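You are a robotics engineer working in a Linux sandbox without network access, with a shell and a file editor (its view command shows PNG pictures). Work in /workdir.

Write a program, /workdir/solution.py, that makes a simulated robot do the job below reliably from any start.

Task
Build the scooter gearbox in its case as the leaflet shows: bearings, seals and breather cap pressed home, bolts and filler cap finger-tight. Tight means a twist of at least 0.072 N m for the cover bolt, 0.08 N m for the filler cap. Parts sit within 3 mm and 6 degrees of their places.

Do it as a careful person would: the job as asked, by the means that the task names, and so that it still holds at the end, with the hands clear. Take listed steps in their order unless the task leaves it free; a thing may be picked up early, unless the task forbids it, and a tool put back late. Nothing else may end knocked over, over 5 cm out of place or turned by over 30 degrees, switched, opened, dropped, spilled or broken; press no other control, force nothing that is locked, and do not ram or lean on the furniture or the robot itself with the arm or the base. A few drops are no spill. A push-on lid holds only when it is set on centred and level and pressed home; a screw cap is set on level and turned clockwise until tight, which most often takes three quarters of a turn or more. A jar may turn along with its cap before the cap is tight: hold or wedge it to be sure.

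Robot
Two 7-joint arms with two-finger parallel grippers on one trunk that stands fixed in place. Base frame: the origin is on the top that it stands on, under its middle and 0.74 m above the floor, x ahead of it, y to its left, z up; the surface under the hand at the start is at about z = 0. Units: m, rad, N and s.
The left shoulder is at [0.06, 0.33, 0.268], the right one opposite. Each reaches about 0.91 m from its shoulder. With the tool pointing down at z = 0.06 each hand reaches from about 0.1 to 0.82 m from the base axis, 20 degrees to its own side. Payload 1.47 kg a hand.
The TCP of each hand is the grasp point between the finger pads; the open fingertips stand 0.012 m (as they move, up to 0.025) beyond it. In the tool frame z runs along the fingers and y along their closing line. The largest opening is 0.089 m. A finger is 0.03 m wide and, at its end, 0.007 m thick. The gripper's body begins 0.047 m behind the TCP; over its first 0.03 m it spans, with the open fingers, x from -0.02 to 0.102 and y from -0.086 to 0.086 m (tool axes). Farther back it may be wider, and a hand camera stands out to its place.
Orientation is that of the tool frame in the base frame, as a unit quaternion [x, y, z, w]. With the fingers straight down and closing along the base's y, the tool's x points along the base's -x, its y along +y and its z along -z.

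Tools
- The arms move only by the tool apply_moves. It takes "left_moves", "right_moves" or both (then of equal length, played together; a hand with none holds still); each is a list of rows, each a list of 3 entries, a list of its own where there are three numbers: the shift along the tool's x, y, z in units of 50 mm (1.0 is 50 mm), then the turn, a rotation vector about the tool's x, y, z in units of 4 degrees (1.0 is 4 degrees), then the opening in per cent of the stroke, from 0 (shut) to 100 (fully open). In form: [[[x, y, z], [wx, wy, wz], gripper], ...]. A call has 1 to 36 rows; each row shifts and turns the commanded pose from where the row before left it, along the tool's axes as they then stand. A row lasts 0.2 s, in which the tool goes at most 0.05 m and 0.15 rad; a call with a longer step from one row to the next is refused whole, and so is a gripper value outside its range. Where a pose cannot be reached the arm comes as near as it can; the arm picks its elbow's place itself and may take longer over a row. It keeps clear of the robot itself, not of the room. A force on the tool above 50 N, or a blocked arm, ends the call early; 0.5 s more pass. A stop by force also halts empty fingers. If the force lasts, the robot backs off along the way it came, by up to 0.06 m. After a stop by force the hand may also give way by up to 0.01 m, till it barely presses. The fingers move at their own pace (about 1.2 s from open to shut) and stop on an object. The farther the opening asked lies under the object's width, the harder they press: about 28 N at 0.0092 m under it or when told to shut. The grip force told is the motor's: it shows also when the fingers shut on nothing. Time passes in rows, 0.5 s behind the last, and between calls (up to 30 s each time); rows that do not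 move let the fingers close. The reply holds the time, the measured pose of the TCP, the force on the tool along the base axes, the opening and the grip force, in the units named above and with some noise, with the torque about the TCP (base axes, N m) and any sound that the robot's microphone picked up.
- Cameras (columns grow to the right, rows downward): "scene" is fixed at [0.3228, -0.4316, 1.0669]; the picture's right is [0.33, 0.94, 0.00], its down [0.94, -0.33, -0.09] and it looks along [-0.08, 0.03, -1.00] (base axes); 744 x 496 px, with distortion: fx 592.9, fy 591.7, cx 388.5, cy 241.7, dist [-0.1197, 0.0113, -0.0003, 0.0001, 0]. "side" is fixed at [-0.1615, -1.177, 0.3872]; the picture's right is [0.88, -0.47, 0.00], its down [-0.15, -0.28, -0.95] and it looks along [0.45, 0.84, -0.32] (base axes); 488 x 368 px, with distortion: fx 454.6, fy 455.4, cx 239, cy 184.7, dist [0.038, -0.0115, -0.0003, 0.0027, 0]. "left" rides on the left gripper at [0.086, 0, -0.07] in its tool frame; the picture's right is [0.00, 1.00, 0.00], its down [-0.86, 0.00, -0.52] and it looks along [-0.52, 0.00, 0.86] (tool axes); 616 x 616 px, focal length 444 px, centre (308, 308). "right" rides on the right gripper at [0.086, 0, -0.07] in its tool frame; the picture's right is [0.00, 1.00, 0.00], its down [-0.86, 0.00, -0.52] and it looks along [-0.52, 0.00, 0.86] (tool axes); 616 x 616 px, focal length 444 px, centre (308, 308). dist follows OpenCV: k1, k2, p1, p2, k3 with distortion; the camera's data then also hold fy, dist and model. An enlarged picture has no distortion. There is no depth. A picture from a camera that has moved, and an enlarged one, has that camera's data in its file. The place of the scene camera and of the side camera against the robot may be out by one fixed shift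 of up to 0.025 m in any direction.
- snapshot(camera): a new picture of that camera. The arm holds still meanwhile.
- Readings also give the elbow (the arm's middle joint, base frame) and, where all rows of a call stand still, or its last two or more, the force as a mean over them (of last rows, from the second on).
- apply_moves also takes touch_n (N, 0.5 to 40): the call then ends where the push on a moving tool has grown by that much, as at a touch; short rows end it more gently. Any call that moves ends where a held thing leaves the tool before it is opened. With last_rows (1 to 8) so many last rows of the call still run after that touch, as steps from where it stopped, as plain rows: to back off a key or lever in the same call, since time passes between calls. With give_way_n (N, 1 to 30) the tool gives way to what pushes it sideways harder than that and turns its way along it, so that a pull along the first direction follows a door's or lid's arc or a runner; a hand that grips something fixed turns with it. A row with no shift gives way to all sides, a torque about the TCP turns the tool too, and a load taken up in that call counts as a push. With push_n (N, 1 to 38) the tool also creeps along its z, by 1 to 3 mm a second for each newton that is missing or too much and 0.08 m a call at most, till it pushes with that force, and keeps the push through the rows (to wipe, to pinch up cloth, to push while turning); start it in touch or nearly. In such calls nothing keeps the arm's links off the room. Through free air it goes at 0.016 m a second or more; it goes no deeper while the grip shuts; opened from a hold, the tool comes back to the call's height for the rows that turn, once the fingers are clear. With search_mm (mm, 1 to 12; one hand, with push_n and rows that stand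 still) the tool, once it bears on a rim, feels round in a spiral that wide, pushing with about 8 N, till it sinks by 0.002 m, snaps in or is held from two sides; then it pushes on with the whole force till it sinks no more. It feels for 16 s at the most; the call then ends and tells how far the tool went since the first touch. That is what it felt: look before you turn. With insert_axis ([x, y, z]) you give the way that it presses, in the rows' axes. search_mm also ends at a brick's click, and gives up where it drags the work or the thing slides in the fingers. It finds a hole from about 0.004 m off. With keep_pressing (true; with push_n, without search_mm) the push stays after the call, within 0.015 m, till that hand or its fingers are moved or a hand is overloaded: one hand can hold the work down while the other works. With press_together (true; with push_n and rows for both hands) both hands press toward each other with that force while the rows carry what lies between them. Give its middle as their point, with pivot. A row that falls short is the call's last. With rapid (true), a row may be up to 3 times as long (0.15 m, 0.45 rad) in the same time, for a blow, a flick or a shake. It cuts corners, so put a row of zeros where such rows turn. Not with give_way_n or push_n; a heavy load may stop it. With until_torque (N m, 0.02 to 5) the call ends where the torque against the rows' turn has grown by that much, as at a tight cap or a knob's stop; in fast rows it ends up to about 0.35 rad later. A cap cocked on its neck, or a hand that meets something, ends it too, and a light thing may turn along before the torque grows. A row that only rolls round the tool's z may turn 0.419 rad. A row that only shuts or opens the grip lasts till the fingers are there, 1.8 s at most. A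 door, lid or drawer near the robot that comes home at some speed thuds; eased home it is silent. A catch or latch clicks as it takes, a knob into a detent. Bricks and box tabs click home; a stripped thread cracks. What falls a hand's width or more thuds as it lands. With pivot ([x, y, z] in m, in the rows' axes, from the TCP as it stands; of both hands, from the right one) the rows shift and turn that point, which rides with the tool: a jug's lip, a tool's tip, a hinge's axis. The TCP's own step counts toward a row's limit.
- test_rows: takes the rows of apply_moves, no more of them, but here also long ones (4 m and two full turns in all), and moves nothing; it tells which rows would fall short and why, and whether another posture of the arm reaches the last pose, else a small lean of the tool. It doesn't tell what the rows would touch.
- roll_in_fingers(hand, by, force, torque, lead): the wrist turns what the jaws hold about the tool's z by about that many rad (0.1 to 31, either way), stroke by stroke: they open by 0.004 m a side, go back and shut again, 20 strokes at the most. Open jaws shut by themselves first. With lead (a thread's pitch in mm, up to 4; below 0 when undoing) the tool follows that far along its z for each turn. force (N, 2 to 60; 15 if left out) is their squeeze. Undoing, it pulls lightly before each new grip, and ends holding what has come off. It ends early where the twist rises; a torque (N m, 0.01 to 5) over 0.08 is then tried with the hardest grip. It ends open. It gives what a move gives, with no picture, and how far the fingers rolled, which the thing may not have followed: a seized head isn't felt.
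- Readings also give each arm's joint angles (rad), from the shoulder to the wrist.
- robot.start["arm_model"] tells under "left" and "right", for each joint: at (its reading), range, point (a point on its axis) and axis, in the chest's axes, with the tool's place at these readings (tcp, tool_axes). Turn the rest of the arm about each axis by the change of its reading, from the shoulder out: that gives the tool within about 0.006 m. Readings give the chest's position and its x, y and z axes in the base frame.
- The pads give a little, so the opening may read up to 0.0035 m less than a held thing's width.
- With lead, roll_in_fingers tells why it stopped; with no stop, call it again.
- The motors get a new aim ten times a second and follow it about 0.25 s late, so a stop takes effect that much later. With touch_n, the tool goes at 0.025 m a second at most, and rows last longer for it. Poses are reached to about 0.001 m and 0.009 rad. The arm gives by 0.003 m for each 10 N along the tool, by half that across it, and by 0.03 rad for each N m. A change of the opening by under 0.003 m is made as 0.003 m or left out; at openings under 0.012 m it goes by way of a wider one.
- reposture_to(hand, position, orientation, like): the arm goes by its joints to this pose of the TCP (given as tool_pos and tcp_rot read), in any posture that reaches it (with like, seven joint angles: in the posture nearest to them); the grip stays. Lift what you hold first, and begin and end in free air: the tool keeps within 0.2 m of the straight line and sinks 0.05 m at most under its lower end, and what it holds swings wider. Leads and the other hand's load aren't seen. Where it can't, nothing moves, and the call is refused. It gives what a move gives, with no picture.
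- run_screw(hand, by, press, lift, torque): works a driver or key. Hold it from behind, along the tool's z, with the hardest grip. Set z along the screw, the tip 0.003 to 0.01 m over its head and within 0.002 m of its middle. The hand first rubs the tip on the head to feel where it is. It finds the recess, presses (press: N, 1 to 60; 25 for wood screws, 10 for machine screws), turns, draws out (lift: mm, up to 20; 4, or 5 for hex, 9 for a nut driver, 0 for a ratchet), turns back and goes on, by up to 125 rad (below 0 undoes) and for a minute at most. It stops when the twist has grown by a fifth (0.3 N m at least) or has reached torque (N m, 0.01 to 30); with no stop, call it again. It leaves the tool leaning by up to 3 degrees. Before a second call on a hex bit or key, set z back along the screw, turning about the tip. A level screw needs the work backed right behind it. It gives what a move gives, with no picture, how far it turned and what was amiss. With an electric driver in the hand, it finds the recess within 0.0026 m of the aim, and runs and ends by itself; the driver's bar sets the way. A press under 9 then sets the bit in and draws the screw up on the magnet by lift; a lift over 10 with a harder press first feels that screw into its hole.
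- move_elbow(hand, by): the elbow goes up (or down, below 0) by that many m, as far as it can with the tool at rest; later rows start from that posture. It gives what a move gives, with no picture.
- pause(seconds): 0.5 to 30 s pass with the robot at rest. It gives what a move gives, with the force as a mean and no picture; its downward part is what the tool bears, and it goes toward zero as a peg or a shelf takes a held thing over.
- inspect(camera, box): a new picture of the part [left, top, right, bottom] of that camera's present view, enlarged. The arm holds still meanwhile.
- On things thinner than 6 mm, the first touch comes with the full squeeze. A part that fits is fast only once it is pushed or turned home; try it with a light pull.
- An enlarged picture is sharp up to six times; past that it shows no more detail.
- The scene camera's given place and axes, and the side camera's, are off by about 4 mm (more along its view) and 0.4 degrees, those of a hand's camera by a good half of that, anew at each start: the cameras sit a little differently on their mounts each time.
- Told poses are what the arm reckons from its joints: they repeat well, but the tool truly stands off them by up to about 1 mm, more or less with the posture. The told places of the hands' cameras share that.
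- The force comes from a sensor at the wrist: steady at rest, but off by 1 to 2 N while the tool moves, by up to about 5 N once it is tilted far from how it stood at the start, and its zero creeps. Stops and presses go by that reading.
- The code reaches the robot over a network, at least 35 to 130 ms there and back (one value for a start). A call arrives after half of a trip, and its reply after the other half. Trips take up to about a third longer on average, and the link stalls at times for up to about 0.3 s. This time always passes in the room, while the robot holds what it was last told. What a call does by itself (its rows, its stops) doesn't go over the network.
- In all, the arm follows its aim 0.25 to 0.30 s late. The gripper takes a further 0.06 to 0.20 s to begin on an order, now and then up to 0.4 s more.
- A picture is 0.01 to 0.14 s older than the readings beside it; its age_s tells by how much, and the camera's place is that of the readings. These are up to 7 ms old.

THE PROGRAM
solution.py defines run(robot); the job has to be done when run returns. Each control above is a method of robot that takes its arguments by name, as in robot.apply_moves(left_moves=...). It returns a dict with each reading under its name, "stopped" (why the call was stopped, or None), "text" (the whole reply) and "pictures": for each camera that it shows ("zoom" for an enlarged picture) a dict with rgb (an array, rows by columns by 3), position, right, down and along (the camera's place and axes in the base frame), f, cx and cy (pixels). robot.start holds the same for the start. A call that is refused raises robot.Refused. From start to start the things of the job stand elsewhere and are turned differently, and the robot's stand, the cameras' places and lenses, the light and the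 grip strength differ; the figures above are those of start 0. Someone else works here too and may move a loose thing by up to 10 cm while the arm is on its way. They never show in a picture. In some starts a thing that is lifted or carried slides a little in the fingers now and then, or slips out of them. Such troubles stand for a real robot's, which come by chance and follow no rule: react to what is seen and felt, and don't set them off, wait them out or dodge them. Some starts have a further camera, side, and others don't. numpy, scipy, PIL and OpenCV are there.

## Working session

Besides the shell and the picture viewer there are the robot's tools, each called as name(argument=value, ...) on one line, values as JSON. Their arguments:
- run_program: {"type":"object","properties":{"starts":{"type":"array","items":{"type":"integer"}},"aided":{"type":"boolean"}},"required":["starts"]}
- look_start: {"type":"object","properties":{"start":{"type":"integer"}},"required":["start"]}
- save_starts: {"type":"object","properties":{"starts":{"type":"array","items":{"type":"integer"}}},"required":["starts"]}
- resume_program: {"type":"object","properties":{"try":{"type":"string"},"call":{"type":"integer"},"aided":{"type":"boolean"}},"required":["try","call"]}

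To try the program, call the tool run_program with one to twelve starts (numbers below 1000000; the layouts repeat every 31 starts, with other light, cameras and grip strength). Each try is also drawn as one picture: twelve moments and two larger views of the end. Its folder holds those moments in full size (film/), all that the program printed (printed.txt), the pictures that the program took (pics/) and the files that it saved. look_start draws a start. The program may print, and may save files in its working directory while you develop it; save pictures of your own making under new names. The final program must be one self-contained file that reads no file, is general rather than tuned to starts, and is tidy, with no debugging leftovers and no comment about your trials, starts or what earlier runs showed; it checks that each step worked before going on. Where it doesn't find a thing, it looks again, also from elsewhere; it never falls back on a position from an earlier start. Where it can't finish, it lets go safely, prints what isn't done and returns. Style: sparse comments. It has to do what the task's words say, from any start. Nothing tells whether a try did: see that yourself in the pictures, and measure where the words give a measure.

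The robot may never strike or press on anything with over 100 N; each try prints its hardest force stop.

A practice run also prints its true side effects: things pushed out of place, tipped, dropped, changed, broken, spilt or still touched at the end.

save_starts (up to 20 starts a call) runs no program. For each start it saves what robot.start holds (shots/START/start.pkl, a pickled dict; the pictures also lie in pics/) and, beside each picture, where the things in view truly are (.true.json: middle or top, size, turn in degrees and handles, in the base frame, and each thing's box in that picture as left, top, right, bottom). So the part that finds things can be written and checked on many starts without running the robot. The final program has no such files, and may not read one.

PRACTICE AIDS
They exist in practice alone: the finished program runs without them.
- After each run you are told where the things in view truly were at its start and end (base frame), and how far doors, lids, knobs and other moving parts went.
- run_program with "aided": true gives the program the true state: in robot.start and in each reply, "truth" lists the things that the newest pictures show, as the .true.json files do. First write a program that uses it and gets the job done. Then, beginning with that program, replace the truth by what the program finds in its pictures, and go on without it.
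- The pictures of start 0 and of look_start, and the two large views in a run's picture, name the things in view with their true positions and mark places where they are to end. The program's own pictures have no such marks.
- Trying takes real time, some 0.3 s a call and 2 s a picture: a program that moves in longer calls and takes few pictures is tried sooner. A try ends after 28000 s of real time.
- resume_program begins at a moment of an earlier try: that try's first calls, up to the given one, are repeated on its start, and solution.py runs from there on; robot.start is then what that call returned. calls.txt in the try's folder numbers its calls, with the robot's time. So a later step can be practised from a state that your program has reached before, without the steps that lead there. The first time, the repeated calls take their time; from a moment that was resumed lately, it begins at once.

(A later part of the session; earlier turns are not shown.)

```bash
cd /workdir && cat src/e_bench.py
```

```text
# The table

KIT = {CASE: 1, COVER: 1, GASKET: 1, FINAL_GEAR: 1, COUNTERSHAFT: 1, LARGE_BEARING: 1, MEDIUM_BEARING: 1,
       SMALL_BEARING: 1, OUTPUT_SEAL: 1, INPUT_SEAL: 1, FILLER: 1, WASHER: 1, BOLT: 4, DOWEL: 2, BREATHER: 1,
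       OUTPUT_SHAFT: 1, INPUT_SHAFT: 1}
OUTLOOKS = ((100, -680, 0), (255, -690, 0), (410, -670, 0), (410, -410, 15), (320, -420, 90), (400, -160, 110),
            (170, -150, 180))
TRAVEL_HEIGHT = 210.0
LEAFLET = 235.0  # behind the middle of the case
SURE = 0.68
BERTH = 14.0
STAND_TOP = 17.0


def outline(kind, place):
    """Discs (x, y, radius, top) that cover a thing."""
    discs = [(0, 0, z, radius) for radius, z in kind.profile]
    if kind.flanged:
        discs = [(*centre, 0, LUG) for centre in BOLT_HOLES + DOWEL_HOLES]
        discs += [(*centre, -38 if kind is CASE else 0, radius + WALL) for centre, radius in CAVITY]
    if kind is COVER:
        discs += [(*INPUT, 12, 18), (*OUTPUT, 12, 21), (*NIPPLE, 12, 7)]
    if kind is CASE:
        discs += [(*point[:3], WALL / 2) for point in contour(WALL / 2, 0)[::2]]
        discs += [(x, y, -54, 35) for x in (-83, -42, 0, 42, 83) for y in (-36, 36)]
    x, y, z = carry(place, np.array(discs)[:, :3]).T
    return np.c_[x, y, np.array(discs)[:, 3], z]


@cache
def hull(opening):
    """Points that fill the gripper and the wrist, in the tool's frame."""
    half = opening / 2
    slices = ((-15, 15, half + 7, 0), (-11, 11, half + 14, 8), (-15, 15, half + 7, 20), (-20, 20, half + 24, 38),
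              (-20, 20, half + 42, 48), (18, 102, 50, 68), (-45, 45, 60, 95), (-45, 45, 45, 140), (-50, 50, 50, 200))
    return np.array([(x, y, tip_reach(opening) - back) for first, last, width, back in slices
                     for x in np.linspace(first, last, 7) for y in np.linspace(-width, width, 9)])


def room(tool, opening, discs):
    """The narrowest gap between the gripper and the discs; a gap above a disc counts fourfold."""
    points = carry(tool, hull(round(opening)))
    discs = discs[discs[:, 3] > points[:, 2].min() - 10]
    gaps = np.maximum(cdist(points[:, :2], discs[:, :2]) - discs[:, 2], 4 * (points[:, 2:] - discs[:, 3]))
    return float(gaps.min(initial=99))


def shadow(kind, place):
    """A disc (x, y, radius, bottom) that covers a part from below."""
    foot = min(carry(place, circle(kind.radius, z)[:, :3])[:, 2].min() for z in (0, -kind.height))
    return np.array([*place[:2, 3], kind.radius + kind.height * np.sin(tilt_of(place)), foot])


def clearance(kind, place, discs):
    """The narrowest gap between a part and the discs."""
    x, y, radius, foot = shadow(kind, place)
    aside = np.linalg.norm(discs[:, :2] - (x, y), axis=1) - discs[:, 2] - radius
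    return float(np.maximum(aside, foot - discs[:, 3]).min())


def safe_height(tool, opening, kind, held, discs):
    """The least height of the tool at which the gripper and the part in it pass over the discs."""
    under = np.vstack([np.insert(carry(tool, hull(round(opening))), 2, 0, 1), shadow(kind, tool @ held)])
    near = cdist(under[:, :2], discs[:, :2]) < under[:, 2:3] + discs[:, 2] + BERTH
    return tool[2, 3] + BERTH - (under[:, 3:] - np.maximum(discs[:, 3], STAND_TOP))[near].min()


def other_way_up(kind, place):
    return place @ pose((0, 0, -kind.height), (np.pi, 0, 0))


def lowest_of(kind, place):
    edges = np.vstack([circle(*corner) for corner in kind.profile] or [contour(WALL, -kind.height)])
    return carry(place, edges[:, :3])[:, 2].min()


def steady_tilts(kind):
    """The tilts at which a part lies on a level top."""
    corners = np.array([(side * radius, z) for radius, z in kind.profile for side in (1, -1)], np.float32)
    corners = cv2.convexHull(corners)[:, 0] if kind.profile else np.zeros((0, 2))
    return [0] + [abs(np.arctan2(z, x)) for x, z in np.roll(corners, -1, 0) - corners if np.hypot(x, z) > 7]


def at_rest(kind, place):
    """A fallen part's pose, laid on the table if it nearly is; of two like ends the upper one is taken as its top."""
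    change = min(np.array(steady_tilts(kind)) - tilt_of(place), key=abs)
    if lowest_of(kind, place) < 3.5:
        if abs(change) * kind.size < 2:
            place = tipped(place, kind.middle(place), change)
        place = pose((0, 0, -lowest_of(kind, place))) @ place
    return other_way_up(kind, place) if kind.topple == 90 and tilt_of(place) > 90 * DEG else place


class Bench:
    """Keeps track of where the case and the loose parts are."""

    def __init__(self, hand):
        self.hand = hand
        self.case = None
        self.layer = (CASE, CASE.top)
        self.built_up = CASE.top
        self.wanted = dict(KIT)
        self.loose = []
        self.fitted = []
        self.stands = []
        self.tried = []
        self.last_seen = {}

    def go_over(self, tool, flipped=False, height=TRAVEL_HEIGHT, near=40.0):
        """Goes to a pose from above; unless it is near, the arm takes a new posture for it."""
        hand = self.hand
        turn = np.linalg.norm(turn_of(inverse(hand.pose) @ tool))
        if distance(hand.xyz, tool[:3, 3]) >= near or turn > 0.2 or flipped != hand.flipped:
            hand.rise_to(height)
            hand.travel(at_height(tool, max(height, tool[2, 3])), flipped)
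        else:
            hand.rise_to(tool[2, 3])
        hand.line(tool, rest=1)

    def carry_to(self, tool, flipped, kind, held):
        """Takes a held part to a pose, level and as low as is safe."""
        hand = self.hand
        if flipped != hand.flipped or cramped(tool) and hand.reading("joint angles")[1] > 0:
            return self.go_over(tool, flipped)
        way = hand.arc(tool, 260 if kind.flanged else 215)
        discs = self.obstacles(max(way, key=lambda corner: corner[0, 3]))[:-1]
        safe = partial(safe_height, opening=hand.opening, kind=kind, held=held, discs=discs)
        legs = [max(map(safe, between(*leg, 14))) for leg in zip(way, way[1:] + [tool])]
        way = list(map(at_height, way, np.maximum.accumulate([max(hand.aim[2, 3], safe(way[0])), *legs])[1:]))
        dbg("carry", np.array([(corner @ held)[2, 3] - kind.height for corner in way]).round(), safe(tool) - tool[2, 3])
        try:
            if hand.through(way + [at_height(tool, max(tool[2, 3], safe(tool)))]):
                raise Trouble(f"the {kind.name} met something on its way")
        except OutOfReach:
            self.go_over(tool, flipped, near=0)

    def watch(self, x, y, yaw, short):
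        """Holds the camera high and so far short of a spot, with the fingers out of its way."""
        tool = upright(0, 0, 0, yaw, -15 * DEG)
        lens = np.array([x - short * np.cos(yaw), y - short * np.sin(yaw), 350])
        self.go_over(pose(lens - carry(tool, LENS)) @ tool)
        if self.hand.asked < STROKE:
            self.hand.grip(STROKE)

    def overlook(self, shift):
        """Views of the whole work place."""
        views = []
        for x, y, yaw in OUTLOOKS:
            self.watch(x + shift, y + shift, yaw * DEG, 35)
            views += [self.hand.view((left, 0, left + 390, 390)) for left in (0, 226)]
        self.hand.gains[:] = white_balance(views)
        return views

    def credit(self, kind, point):
        """How far to trust a find: less on the leaflet's drawings, on other small parts and where one was not there."""
        on_leaflet = self.case is not None and point[0] > self.case[0, 3] + LEAFLET - 10
        on_other = any(other is not kind and other.radius < 25 and distance(point, place[:3, 3]) < other.radius + 4
                       for other, place in self.loose)
        misses = sum(other is kind and distance(point, spot) < 10 for other, spot in self.tried)
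        return 0.5 ** (on_leaflet + 3 * on_other + misses)

    def trust(self, place):
        self.tried = [(kind, spot) for kind, spot in self.tried if distance(spot, place[:3, 3]) > 20]

    def behind_case(self, point, eye):
        sight = [eye + (point - eye) * (eye[2] - z) / (eye[2] - point[2]) for z in (point[2], max(point[2], 70))]
        return self.case is not None and beyond_cavity(carry(inverse(self.case), sight)).min() < WALL

    def taken(self, point, radius):
        """Whether a known thing lies at a point."""
        discs = np.vstack([outline(*thing) for thing in self.loose + self.fitted] + [(0, 1e3, 0, 0)])
        return (np.linalg.norm(discs[:, :2] - point[:2], axis=1) < discs[:, 2] + min(radius, 20) - 3).any()

    def places(self, kind):
        return [place for other, place in self.loose if other is kind]

    def forget(self, place):
        self.loose = [thing for thing in self.loose if thing[1] is not place]

    def survey(self, shift=0.0):
        """Finds all loose parts anew, the larger and clearer ones first; from shifted places also doubtful ones."""
        self.loose, views = [], self.overlook(shift)
        for kind in filter(self.wanted.get, KIT):
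            found = [(score * self.credit(kind, place[:3, 3]), place, view) for view in views
                     for score, place in search(view, kind) if score > 0.45 and place[1, 3] < 10]
            for score, place, view in sorted(found, key=FIRST, reverse=True):
                point = place[:3, 3]
                if len(self.places(kind)) == self.wanted[kind] or score < 0.4 and not shift:
                    break
                if self.behind_case(point, view.camera[:3, 3]) or self.taken(point, kind.radius):
                    continue
                if kind is WASHER:
                    place = best_turn(view, RAILS, place, np.pi)[1]
                self.loose.append((kind, level(*point[:2], kind.top, yaw_of(place))))
                self.last_seen[kind] = self.loose[-1][1][:3, 3]
                if kind is CASE:
                    self.case = self.loose[-1][1]
        dbg("missing", [(kind.name, self.wanted[kind] - len(self.places(kind))) for kind in KIT if len(self.places(kind)) < self.wanted[kind]], self.hand.gains)

    def calibrate(self):
        """Finds the camera's true place on the hand by turning the wrist over the case."""
        hand, (x, y, _) = self.hand, self.where(CASE)[:3, 3]
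        hand.mount[:] = np.eye(4)
        yaws = bearing_of((x, y)) + np.array([45, 135, 225, 315]) * DEG
        self.go_over(upright(x, y, 235, yaws[0]))
        views = []
        for height, yaw in zip([235] * 4 + [130] * 4, [*yaws, *yaws[::-1]]):
            hand.line(upright(x, y, height, yaw), rest=1)
            views.append(hand.view())
        places = [place for view in views[:4] for _, place in search(view, CASE, level(x, y, CASE.top), 30)[:1]]
        if len(places) < 4:
            raise Trouble("the case does not show from all sides")
        case = level(*np.mean(places, 0)[:2, 3], CASE.top, yaw_of(places[0]))
        offsets = [(case - place)[:3, 3] @ view.camera[:3, :3] for view, place in zip(views, places)]
        hand.mount[:] = hand.mount @ pose(np.mean(offsets, 0))
        for count, reaches in ((4, (3, 2, 1, 0.5)), (8, (1.5, 1, 0.6))):
            case, share = fit(views[:count], CASE.edges, case, (5, 5, 0.01, 0.005, 0.005, 0.03), reaches,
                              (3, 3, 5, 0.01, 0.01, 1e-6))
        dbg("calibrated", share, hand.mount[:3, 3], turn_of(hand.mount) / DEG)
        if share < 0.35:
            raise Trouble("the views of the case disagree")
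        self.forget(self.where(CASE))
        self.case, self.fitted, self.wanted[CASE] = case, [(CASE, case)], 0
        lens = np.mean([inverse(view.tool) @ view.told for view in views], 0)
        hand.lens = pose(lens[:3, 3], turn_of(lens))

    def note_stands(self):
        ends = [self.where(kind)[:2, 3] for kind in (INPUT_SHAFT, OUTPUT_SHAFT)]
        self.stands = [(*at, 25, STAND_TOP) for at in np.linspace(*ends, 7)]
        self.stands += [(*place[:2, 3], 21, STAND_TOP) for place in self.places(BOLT)]
        self.stands += [(*carry(place, (x, y, 0))[:2], 14, 11) for place in self.places(WASHER)
                        for x, y in product((-10, 10), repeat=2)]

    def where(self, kind):
        """The pose of the nearest loose part of a kind; looks round again if one is missing."""
        for shift in (0, 50, -50):
            if len(self.places(kind)) < (1 if shift else self.wanted[kind]):
                self.survey(shift)
        if self.case is None:
            raise GiveUp("the case is nowhere to be seen")
        if self.places(kind):
            return min(self.places(kind), key=lambda place: distance(place[:3, 3], SHOULDER))
        place = self.hunt(kind, self.last_seen.get(kind, self.case[:3, 3]))
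        if place is None:
            raise GiveUp(f"the {kind.name} is nowhere to be seen")
        return place

    def peer(self, spot, turn, short):
        """Points the camera down at a spot, from a side that is turned against the way to the arm's base."""
        x, y = off_the_base(level(min(spot[0], 420), np.clip(spot[1], -760, -90), 0), 230)[:2, 3]
        self.watch(x, y, bearing_of((x, y)) + np.pi + turn * DEG, short)

    def sightings(self, kind, spot, half):
        """Close views of what may be a stray part near a spot, each with the poses that suit it best."""
        look, lowest = kind.fallen, min(kind.radius, kind.height / 2)
        by_case = beyond_cavity(carry(inverse(self.case), (*spot, 0))) < 30 + half
        heights = lowest + np.array([4, 35, 68][:3 if by_case else 1 + (kind.height > 50)])
        view = self.hand.view_of([(*spot, z) for z in heights], half + 5 + kind.size)

        def same_spot(a, b):
            return distance(*view.project([kind.middle(a), kind.middle(b)])) * view.grain(a[:3, 3]) < 0.8 * kind.size

        others = [place for other, place in self.loose + self.fitted if other is kind]
        found = [(score, place) for z in heights for score, place in search_fallen(view, look, level(*spot, z), half)
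                 if not any(same_spot(place, other) for other in others)]
        for guess in leading(found, half // 10 if kind.profile else 1, same_spot):
            if any(same_spot(guess, other) for other in others):
                continue
            close = self.hand.view_of(kind.middle(guess), 1.3 * kind.size + 10)
            guesses = search_fallen(close, look, level(*kind.middle(guess)), 0.3 * kind.size + 10)
            fits = settle([close], look, leading(guesses, 8, lambda a, b: a[:3, 2] @ b[:3, 2] > 0.95))
            dbg("sighting", kind.middle(guess), *[f"{s:.2f}/{tilt_of(p) / DEG:.0f}" for s, p in fits[:3]])
            if fits and fits[0][0] > 0.55 and not any(same_spot(fits[0][1], other) for other in others):
                others.append(fits[0][1])
                yield close, [place for _, place in fits[:3]] + [levelled(fits[0][1])]

    def examine(self, kind, spot, turn, half):
        """The pose of a stray part near a spot on which two views from different sides agree best, and how well."""
        self.peer(spot, turn, 0)
        sightings, look, best = list(self.sightings(kind, spot, half)), kind.fallen, (0, None)
        for side in (-turn, 0) if sightings else ():
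            self.peer(spot, side, 130)
            for close, guesses in sightings:
                other = self.hand.view_of(kind.middle(guesses[0]), kind.size + 20)
                score, place = settle([close, other], look, [along_sight(close, other, look, at) for at in guesses])[0]
                score *= self.credit(kind, place[:3, 3]) ** 0.25 * (lowest_of(kind, place) > -7)
                dbg("second", kind.middle(place), score, tilt_of(place) / DEG)
                best = max(best, (score, place), key=FIRST)
                if best[0] > SURE:
                    return best
        return best

    def hunt(self, kind, near):
        """Finds a part that may lie in any attitude, beginning near a point; the longer it takes, the less will do."""
        steps = np.array(sorted(product(range(-2, 3), repeat=2), key=np.linalg.norm))
        spots = [(spot, turn) for turn, shift in ((80, 0), (-80, 55)) for spot in near[:2] + shift + 110 * steps
                 if -80 < spot[0] < 560 and -850 < spot[1] < 20 and distance(spot, SHOULDER) > 40]
        best, checked = (0, None), []
        for number, (spot, turn) in enumerate(spots):
            score, place = self.examine(kind, spot, turn, 60)
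            if score > 0.38 and all(distance(kind.middle(place), other) > 8 for other in checked):
                checked.append(kind.middle(place))
                best = max(best, (score - 0.1, place), self.examine(kind, checked[-1][:2], -turn, 20), key=FIRST)
            if best[0] > max(SURE - 0.016 * number, 0.4):
                return at_rest(kind, best[1])
        return None

    def obstacles(self, place):
        """Discs for all that stands round a place, the arm's base last; the leaflet stands close behind the parts."""
        discs = [outline(*thing) for thing in self.loose + self.fitted] + self.stands
        back = max(place[0, 3] + 40, self.case[0, 3] + LEAFLET)
        discs += [(back + 1000 + 0.3 * z, place[1, 3], 1000, z + 20) for z in range(0, 200, 20)]
        return np.vstack(discs + [(0, 0, 1e4, -1), (*SHOULDER[:2], 83, 400)])

    def standing(self):
        """The obstacles without the table."""
        discs = self.obstacles(self.case)
        return discs[discs[:, 3] > 0]
```

```bash
cd /workdir && cat src/d_hand.py; cat dev/final.py dev/drops3.py dev/mkdrop.sh
```

```text
# The arm

STROKE = 88.8
SHOULDER = np.array([60.0, -330.0, 268.0])
FLIPPING_PLACE = upright(260, -430, 250, 90 * DEG)
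FLIPPED_REACH = 540.0
GIVE = np.array([0.14, 0.14, 0.3])  # mm for each N


def tip_reach(opening):
    """How far the fingertips stand beyond the TCP."""
    return float(np.interp(opening, (0, 13, 27, 40, 53, 71, 89), (24.2, 24.8, 24.8, 24.0, 22.5, 18.2, 12.1)))


def bearing_of(point):
    return np.arctan2(point[1] - SHOULDER[1], point[0] - SHOULDER[0])


def wrist_of(tool):
    return carry(tool, (0, 0, -247))


def span(tool):
    """Distance from the shoulder to the wrist's centre when the wrist is not flipped."""
    wrist = wrist_of(tool)
    return float(np.hypot(distance(wrist, SHOULDER) - 76, wrist[2] - SHOULDER[2]))


def cramped(tool):
    """Whether the elbow would have to fold past its end for a pose, unless the wrist is flipped."""
    return span(tool) < 146


def wrist_angle(tool, flipped):
    return wrap(bearing_of(wrist_of(tool)) + (0.75 if flipped else np.pi) - yaw_of(tool))


def strain(tool):
    """How awkward a pose is for the arm; 100 or more if it is out of reach."""
    inward = distance(tool[:3, 3], SHOULDER) - distance(wrist_of(tool), SHOULDER)
    beyond = span(tool) > 610 or inward > 150 or abs(wrist_angle(tool, cramped(tool))) > 2.7
    return 100 * beyond + 2 * cramped(tool) + max(inward, 0) / 30


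def drawn_back(tool, by):
    """A pose moved back, as steeply as a part between the fingers allows."""
    way = tool[:3, (0, 2)] @ tool[2, (0, 2)]
    return pose(by * way / np.linalg.norm(way)) @ tool


def off_the_base(tool, least=215):
    """A pose moved out from the arm's base so far that the hand can turn freely."""
    out = tool[:2, 3] - SHOULDER[:2]
    return pose((*out * max(least / np.linalg.norm(out) - 1, 0), 0)) @ tool


def at_height(tool, height):
    return pose((0, 0, height - tool[2, 3])) @ tool


def between(start, end, step):
    """Poses along a straight line, one for each row."""
    shift, turn = end[:3, 3] - start[:3, 3], turn_of(inverse(start) @ end)
    count = int(max(np.linalg.norm(shift) / step, np.linalg.norm(turn) / 0.14)) + 1
    return [pose(shift * i / count) @ start @ pose(turn=turn * i / count) for i in range(1, count + 1)]


class Arm:
    def __init__(self, start, side):
        self.model = model = start["arm_model"][side]
        self.chest = pose(1000 * np.asarray(start["chest position"]))
        self.tool = pose(1000 * np.asarray(model["tcp"]), turn_of(np.transpose(model["tool_axes"])))
        self.limits = np.transpose(model["range"])[:, :6] + [[0.05], [-0.05]]

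    def forward(self, joints):
        chain = self.chest
        for at, point, axis, angle in zip(self.model["at"], self.model["point"], self.model["axis"], joints):
            pivot = 1000 * np.asarray(point)
            chain = chain @ pose(pivot, np.asarray(axis) * (angle - at)) @ pose(-pivot)
        return chain @ self.tool

    def posture(self, tool, flipped):
        """Joint angles for a tool pose, with the elbow up."""
        seed = np.array([0.8, -0.5, -0.6, 2.5, 2.7, -1] if flipped else [0, -0.5, 0, 2.5, 0, 1])
        seed[0] += bearing_of(tool[:3, 3])

        def misfit(joints):
            error = inverse(tool) @ self.forward([*joints, 0])
            return np.r_[error[:3, 3], 200 * (error[:3, 2] - (0, 0, 1)), (joints - seed) * (0.3, 0.3, 3, 0.3, 6, 0.3)]

        joints = least_squares(misfit, seed, bounds=self.limits, ftol=1e-3).x
        return np.r_[joints, yaw_of(inverse(self.forward([*joints, 0])) @ tool)]


class Hand:
    def __init__(self, robot, side):
        self.robot, self.side = robot, side
        self.reply = robot.start
        self.asked = STROKE
        self.arm = Arm(robot.start, side) if 'arm_model' in robot.start else dev_arm(side)
        self.mount, self.gains = np.eye(4), np.ones(3)
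        self.lens = None
        self.aim = self.pose
        self.holds = 0.0
        self.left_at = None
        self.snapped = False

    def reading(self, name):
        return np.asarray(self.reply[f"{self.side}_{name}"], float)

    @property
    def pose(self):
        return pose(1000 * self.reading("tool_pos"), Rotation.from_quat(self.reading("tcp_rot")).as_rotvec())

    @property
    def xyz(self):
        return self.pose[:3, 3]

    @property
    def opening(self):
        return 1000 * float(self.reading("opening"))

    @property
    def grip_force(self):
        return float(self.reading("grip_force"))

    @property
    def tips(self):
        """Height of the fingertips."""
        return self.xyz[2] - tip_reach(self.opening)

    @property
    def force(self):
        return self.reading("force")

    @property
    def twist(self):
        return float(self.reading("torque")[2])

    @property
    def flipped(self):
        return bool(abs(self.reading("joint angles")[4]) > np.pi / 2)

    def use(self, control, **arguments):
        """Calls a control; gives the reason if it was stopped."""
        self.reply = getattr(self.robot, control)(**arguments)
        self.snapped |= any(line.startswith("heard") and "snap" in line for line in self.reply["text"].splitlines())
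        if self.holds:
            self.left_at = self.xyz
        if self.holds and (self.opening < self.holds - 4 or self.grip_force < 0.5):
            self.aim, self.holds = self.pose, 0.0
            raise Trouble("the part slipped out of the fingers")
        if "out of reach" in self.reply["text"]:
            self.aim = self.pose
            raise OutOfReach("the arm cannot reach there")
        return self.reply["stopped"]

    def follow(self, path, **options):
        """Takes the commanded pose through a list of poses, one for each row."""
        grip = float(np.clip(100 * self.asked / STROKE, 0, 100))
        stopped = None
        while path and not stopped:
            poses, path = [self.aim, *path[:36]], path[36:]
            steps = [inverse(a) @ b for a, b in zip(poses, poses[1:])]
            rows = [[list(np.round(step[:3, 3] / 50, 6)), list(np.round(turn_of(step) / (4 * DEG), 6)), grip]
                    for step in steps]
            stopped = self.use("apply_moves", **{f"{self.side}_moves": rows}, **options)
            self.aim = poses[-1]
        if stopped:
            self.aim = at_height(min(poses, key=lambda tool: apart(tool, self.pose, 50)), self.xyz[2])
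        if np.linalg.norm(self.force) < 3 and apart(self.aim, self.pose, 100) > 2.5:
            self.aim = self.pose
        return stopped

    def stay(self, rows, **options):
        return self.follow([self.aim] * rows, **options)

    def line(self, target, step=40.0, rest=0, **options):
        return self.follow(between(self.aim, target, step) + [target] * rest, **options)

    def through(self, corners):
        legs = [leg for leg in zip([self.aim] + corners, corners) if not np.allclose(*leg, atol=1e-3)]
        return self.follow([tool for leg in legs for tool in between(*leg, 45)] + corners[-1:])

    def arc(self, target, least):
        """Poses that lead round the arm's base to over a target, turning the way that the wrist allows."""
        first, last = off_the_base(self.aim, least), off_the_base(target, least)
        swing = wrap(bearing_of(last[:3, 3]) - bearing_of(first[:3, 3]))
        wrist = self.reading("joint angles")[6]
        turn = swing + wrist - wrap(wrist + swing - yaw_of(last) + yaw_of(first))
        lean = turn_of(inverse(level(0, 0, 0, turn) @ first) @ last)
        radii = [distance(tool[:3, 3], SHOULDER) for tool in (first, last)]
        length = np.hypot(max(radii) * swing, radii[1] - radii[0])
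        corners = []
        for share in np.linspace(0, 1, int(max(length / 42, abs(turn) / 0.13)) + 2):
            corner = level(0, 0, 0, share * turn) @ first @ pose(turn=share * lean)
            spoke = level(*SHOULDER, bearing_of(first[:3, 3]) + share * swing)
            corner[:3, 3] = carry(spoke, (np.interp(share, (0, 1), radii), 0, 0))
            corners.append(corner)
        return [self.aim, *corners, target]

    def shift(self, x=0.0, y=0.0, z=0.0, **options):
        return self.line(pose((x, y, z)) @ self.aim, **options)

    def rise_to(self, height, **options):
        if self.aim[2, 3] < height - 1:
            return self.shift(z=height - self.aim[2, 3], **options)
        return None

    def grip(self, opening):
        self.asked, self.holds = opening, 0.0
        self.stay(2)

    def roll(self, by, lead):
        """Screws clockwise, stroke by stroke; gives how far, and whether the twist rose."""
        self.holds = 0.0
        stopped = self.use("roll_in_fingers", hand=self.side, by=by, force=15, torque=0.1, lead=lead)
        self.aim, self.asked = self.pose, self.opening
        return float(self.reply["fingers rolled"]), bool(stopped)

    def bear_down(self, force):
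        """Builds up a straight push, cancelling the side force that the arm's give brings."""
        for _ in range(8):
            wanting = force - self.force[2]
            if wanting < 1.5 or self.shift(*GIVE * (*self.force[:2], -min(wanting + 1, 13)), step=1.5):
                break

    def ease(self):
        """Takes the strain off the tool without moving it."""
        if np.linalg.norm(self.aim[:3, 3] - self.xyz) > 1.2:
            self.line(pose(self.xyz - self.aim[:3, 3]) @ self.aim, step=3)

    def swing(self, target, flipped):
        """Goes through free air by the joints, in stages if the robot finds no way in one."""
        for stages in (1, 4, 8):
            try:
                way = np.linspace(self.reading("joint angles"), self.arm.posture(target, flipped), stages + 1)[1:]
                for tool, joints in zip([*map(self.arm.forward, way[:-1]), target], way):
                    orientation = Rotation.from_matrix(tool[:3, :3]).as_quat()
                    stopped = self.use("reposture_to", hand=self.side, position=list(tool[:3, 3] / 1000),
                                       orientation=list(orientation), like=list(joints))
                    self.aim = self.pose if stopped else tool
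                    if stopped:
                        raise Trouble("the arm met something on its way")
                return
            except self.robot.Refused:
                continue
        self.line(target)

    def travel(self, target, flipped=False):
        if distance(self.xyz, SHOULDER) < 210:
            self.line(off_the_base(self.aim))
        if flipped != self.flipped:
            self.swing(FLIPPING_PLACE, self.flipped)
            self.swing(FLIPPING_PLACE, flipped)
        self.swing(off_the_base(target), flipped)
        if distance(target[:3, 3], SHOULDER) < 215:
            self.line(target)

    def view(self, box=None):
        """Takes a picture. Once the lens's place on the hand is known, the picture is tied to the last reading."""
        if box is None:
            picture = self.robot.snapshot(camera=self.side)["pictures"][self.side]
        else:
            picture = self.robot.inspect(camera=self.side, box=[int(v) for v in box])["pictures"]["zoom"]
        view = View(picture, self.pose, self.mount, self.gains)
        if self.lens is not None:
            view.told = self.pose @ self.lens
        return view

    def view_of(self, points, margin):
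        """An enlarged picture that takes in the points and a margin round them."""
        local = (carry(inverse(self.pose), np.atleast_2d(points)) - LENS) @ LENS_AXES
        depth = np.maximum(local[:, 2:], 20)
        uv = PIXELS / 2 + FOCAL * local[:, :2] / depth
        low, high = (uv - FOCAL * margin / depth).min(0), (uv + FOCAL * margin / depth).max(0)
        size = int(np.clip((high - low).max(), PIXELS / 6 + 1, PIXELS))
        left, top = np.clip((low + high - size) / 2, 0, PIXELS - size).astype(int)
        return self.view((left, top, left + size, top + size))


"""Builds the tidy solution.py."""
import glob, re, py_compile
src = ''.join(open(f).read() for f in sorted(glob.glob('/workdir/src/[a-y]_*.py')))
src = ''.join(l for l in src.splitlines(True) if not l.strip().startswith('dbg('))
src = src.replace(" if 'arm_model' in robot.start else dev_arm(side)", "")
assert 'dbg' not in src and 'dev_' not in src
open('/workdir/solution.py', 'w').write(src)
py_compile.compile('/workdir/solution.py', cfile='/tmp/x.pyc', doraise=True)
print(len(src.splitlines()), 'lines;', sum(len(l) > 120 for l in src.splitlines()), 'long')
def _screw(self, seat, home, above): self.let_go(6)
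_confirm = Fitter.confirm
Fitter.screw = _screw
Fitter.confirm = lambda self, seat, home: None if seat.lead else _confirm(self, seat, home)
_use = Hand.use
LIMIT = [1e9]
def use(self, control, **k):
    if self.robot.n > LIMIT[0] and not self.holds:
        LIMIT[0] = 1e9; raise GiveUp('too many calls')
    return _use(self, control, **k)
Hand.use = use
def run(robot):
    f = begin(robot); hand = f.hand
    rng = np.random.default_rng(SEED) if RESUME else dice(robot)
    if not RESUME:
        left = Hand(hand.robot, 'left')
        left.rise_to(390); left.line(upright(320,170,400,-20*DEG))
        f.prepare()
        mark(f, 's0')
    first = int(RESUME['name'][1:]) if RESUME else 0
    skip = set(globals().get('SKIP', ())); out = []
    global print
    say, print = __import__('builtins').print, lambda *a: None
    for n, seat in list(enumerate(SEATS))[first:globals().get('LAST', 99)]:
        if n in skip: continue
        FUSE[0] = int(rng.integers(5, 26)) if rng.random() < CHANCE.get(n, CHANCE[None]) else None
        dbg('#####', n, seat.kind.name, FUSE[0]); drop = FUSE[0] is not None
        LIMIT[0] = hand.robot.n + 420
        try:
            f.install(seat)
            if drop: out.append(f'{n}')
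        except (GiveUp, Trouble) as e:
            dbg('GAVE UP', e); out.append(f'{n}!'); FUSE[0] = None; LIMIT[0] = 1e9; f.back_off()
            f.bench.wanted[seat.kind] -= 1
            if n < 3: skip |= {(4, 5, 3)[n], 6, 7}
            if n in (3, 5): skip |= {6, 7}
            if n == 11: break
        mark(f, f's{n + 1}')
    hand.rise_to(240)
    say(' '.join(out))
# mkdrop.sh run sN rows
python dev/build.py dev/drops3.py $1 s$2 && cat >> solution.py <<EOT
SEED = 1; LAST = $2 + 1; CHANCE = {None: 1}
class R:
    def integers(self, a, b): return $3
    def random(self): return 0
np.random.default_rng = (lambda f: lambda s: R() if s == 1 else f(s))(np.random.default_rng)
EOT
cat >> solution.py <<EOT
_thaw = thaw
def thaw(f, text):
    _thaw(f, text)
    f.bench.stands += [(*carry(place, (x, y, 0))[:2], 14, 11) for place in f.bench.places(WASHER) for x, y in product((-10, 10), repeat=2)]
EOT
sed -i 's/hand.robot.n + 420/hand.robot.n + 170/' solution.py
```

```bash
cd /workdir && python dev/final.py && python dev/lint.py | grep -v shadows | head -20; cp solution.py /tmp/solution_084.py; rm -rf src_084; cp -r src src_084; grep -n "dbg\|dev_\|open(" solution.py | head
```

```text
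1986 lines; 0 long
unused ['run']
[]
```

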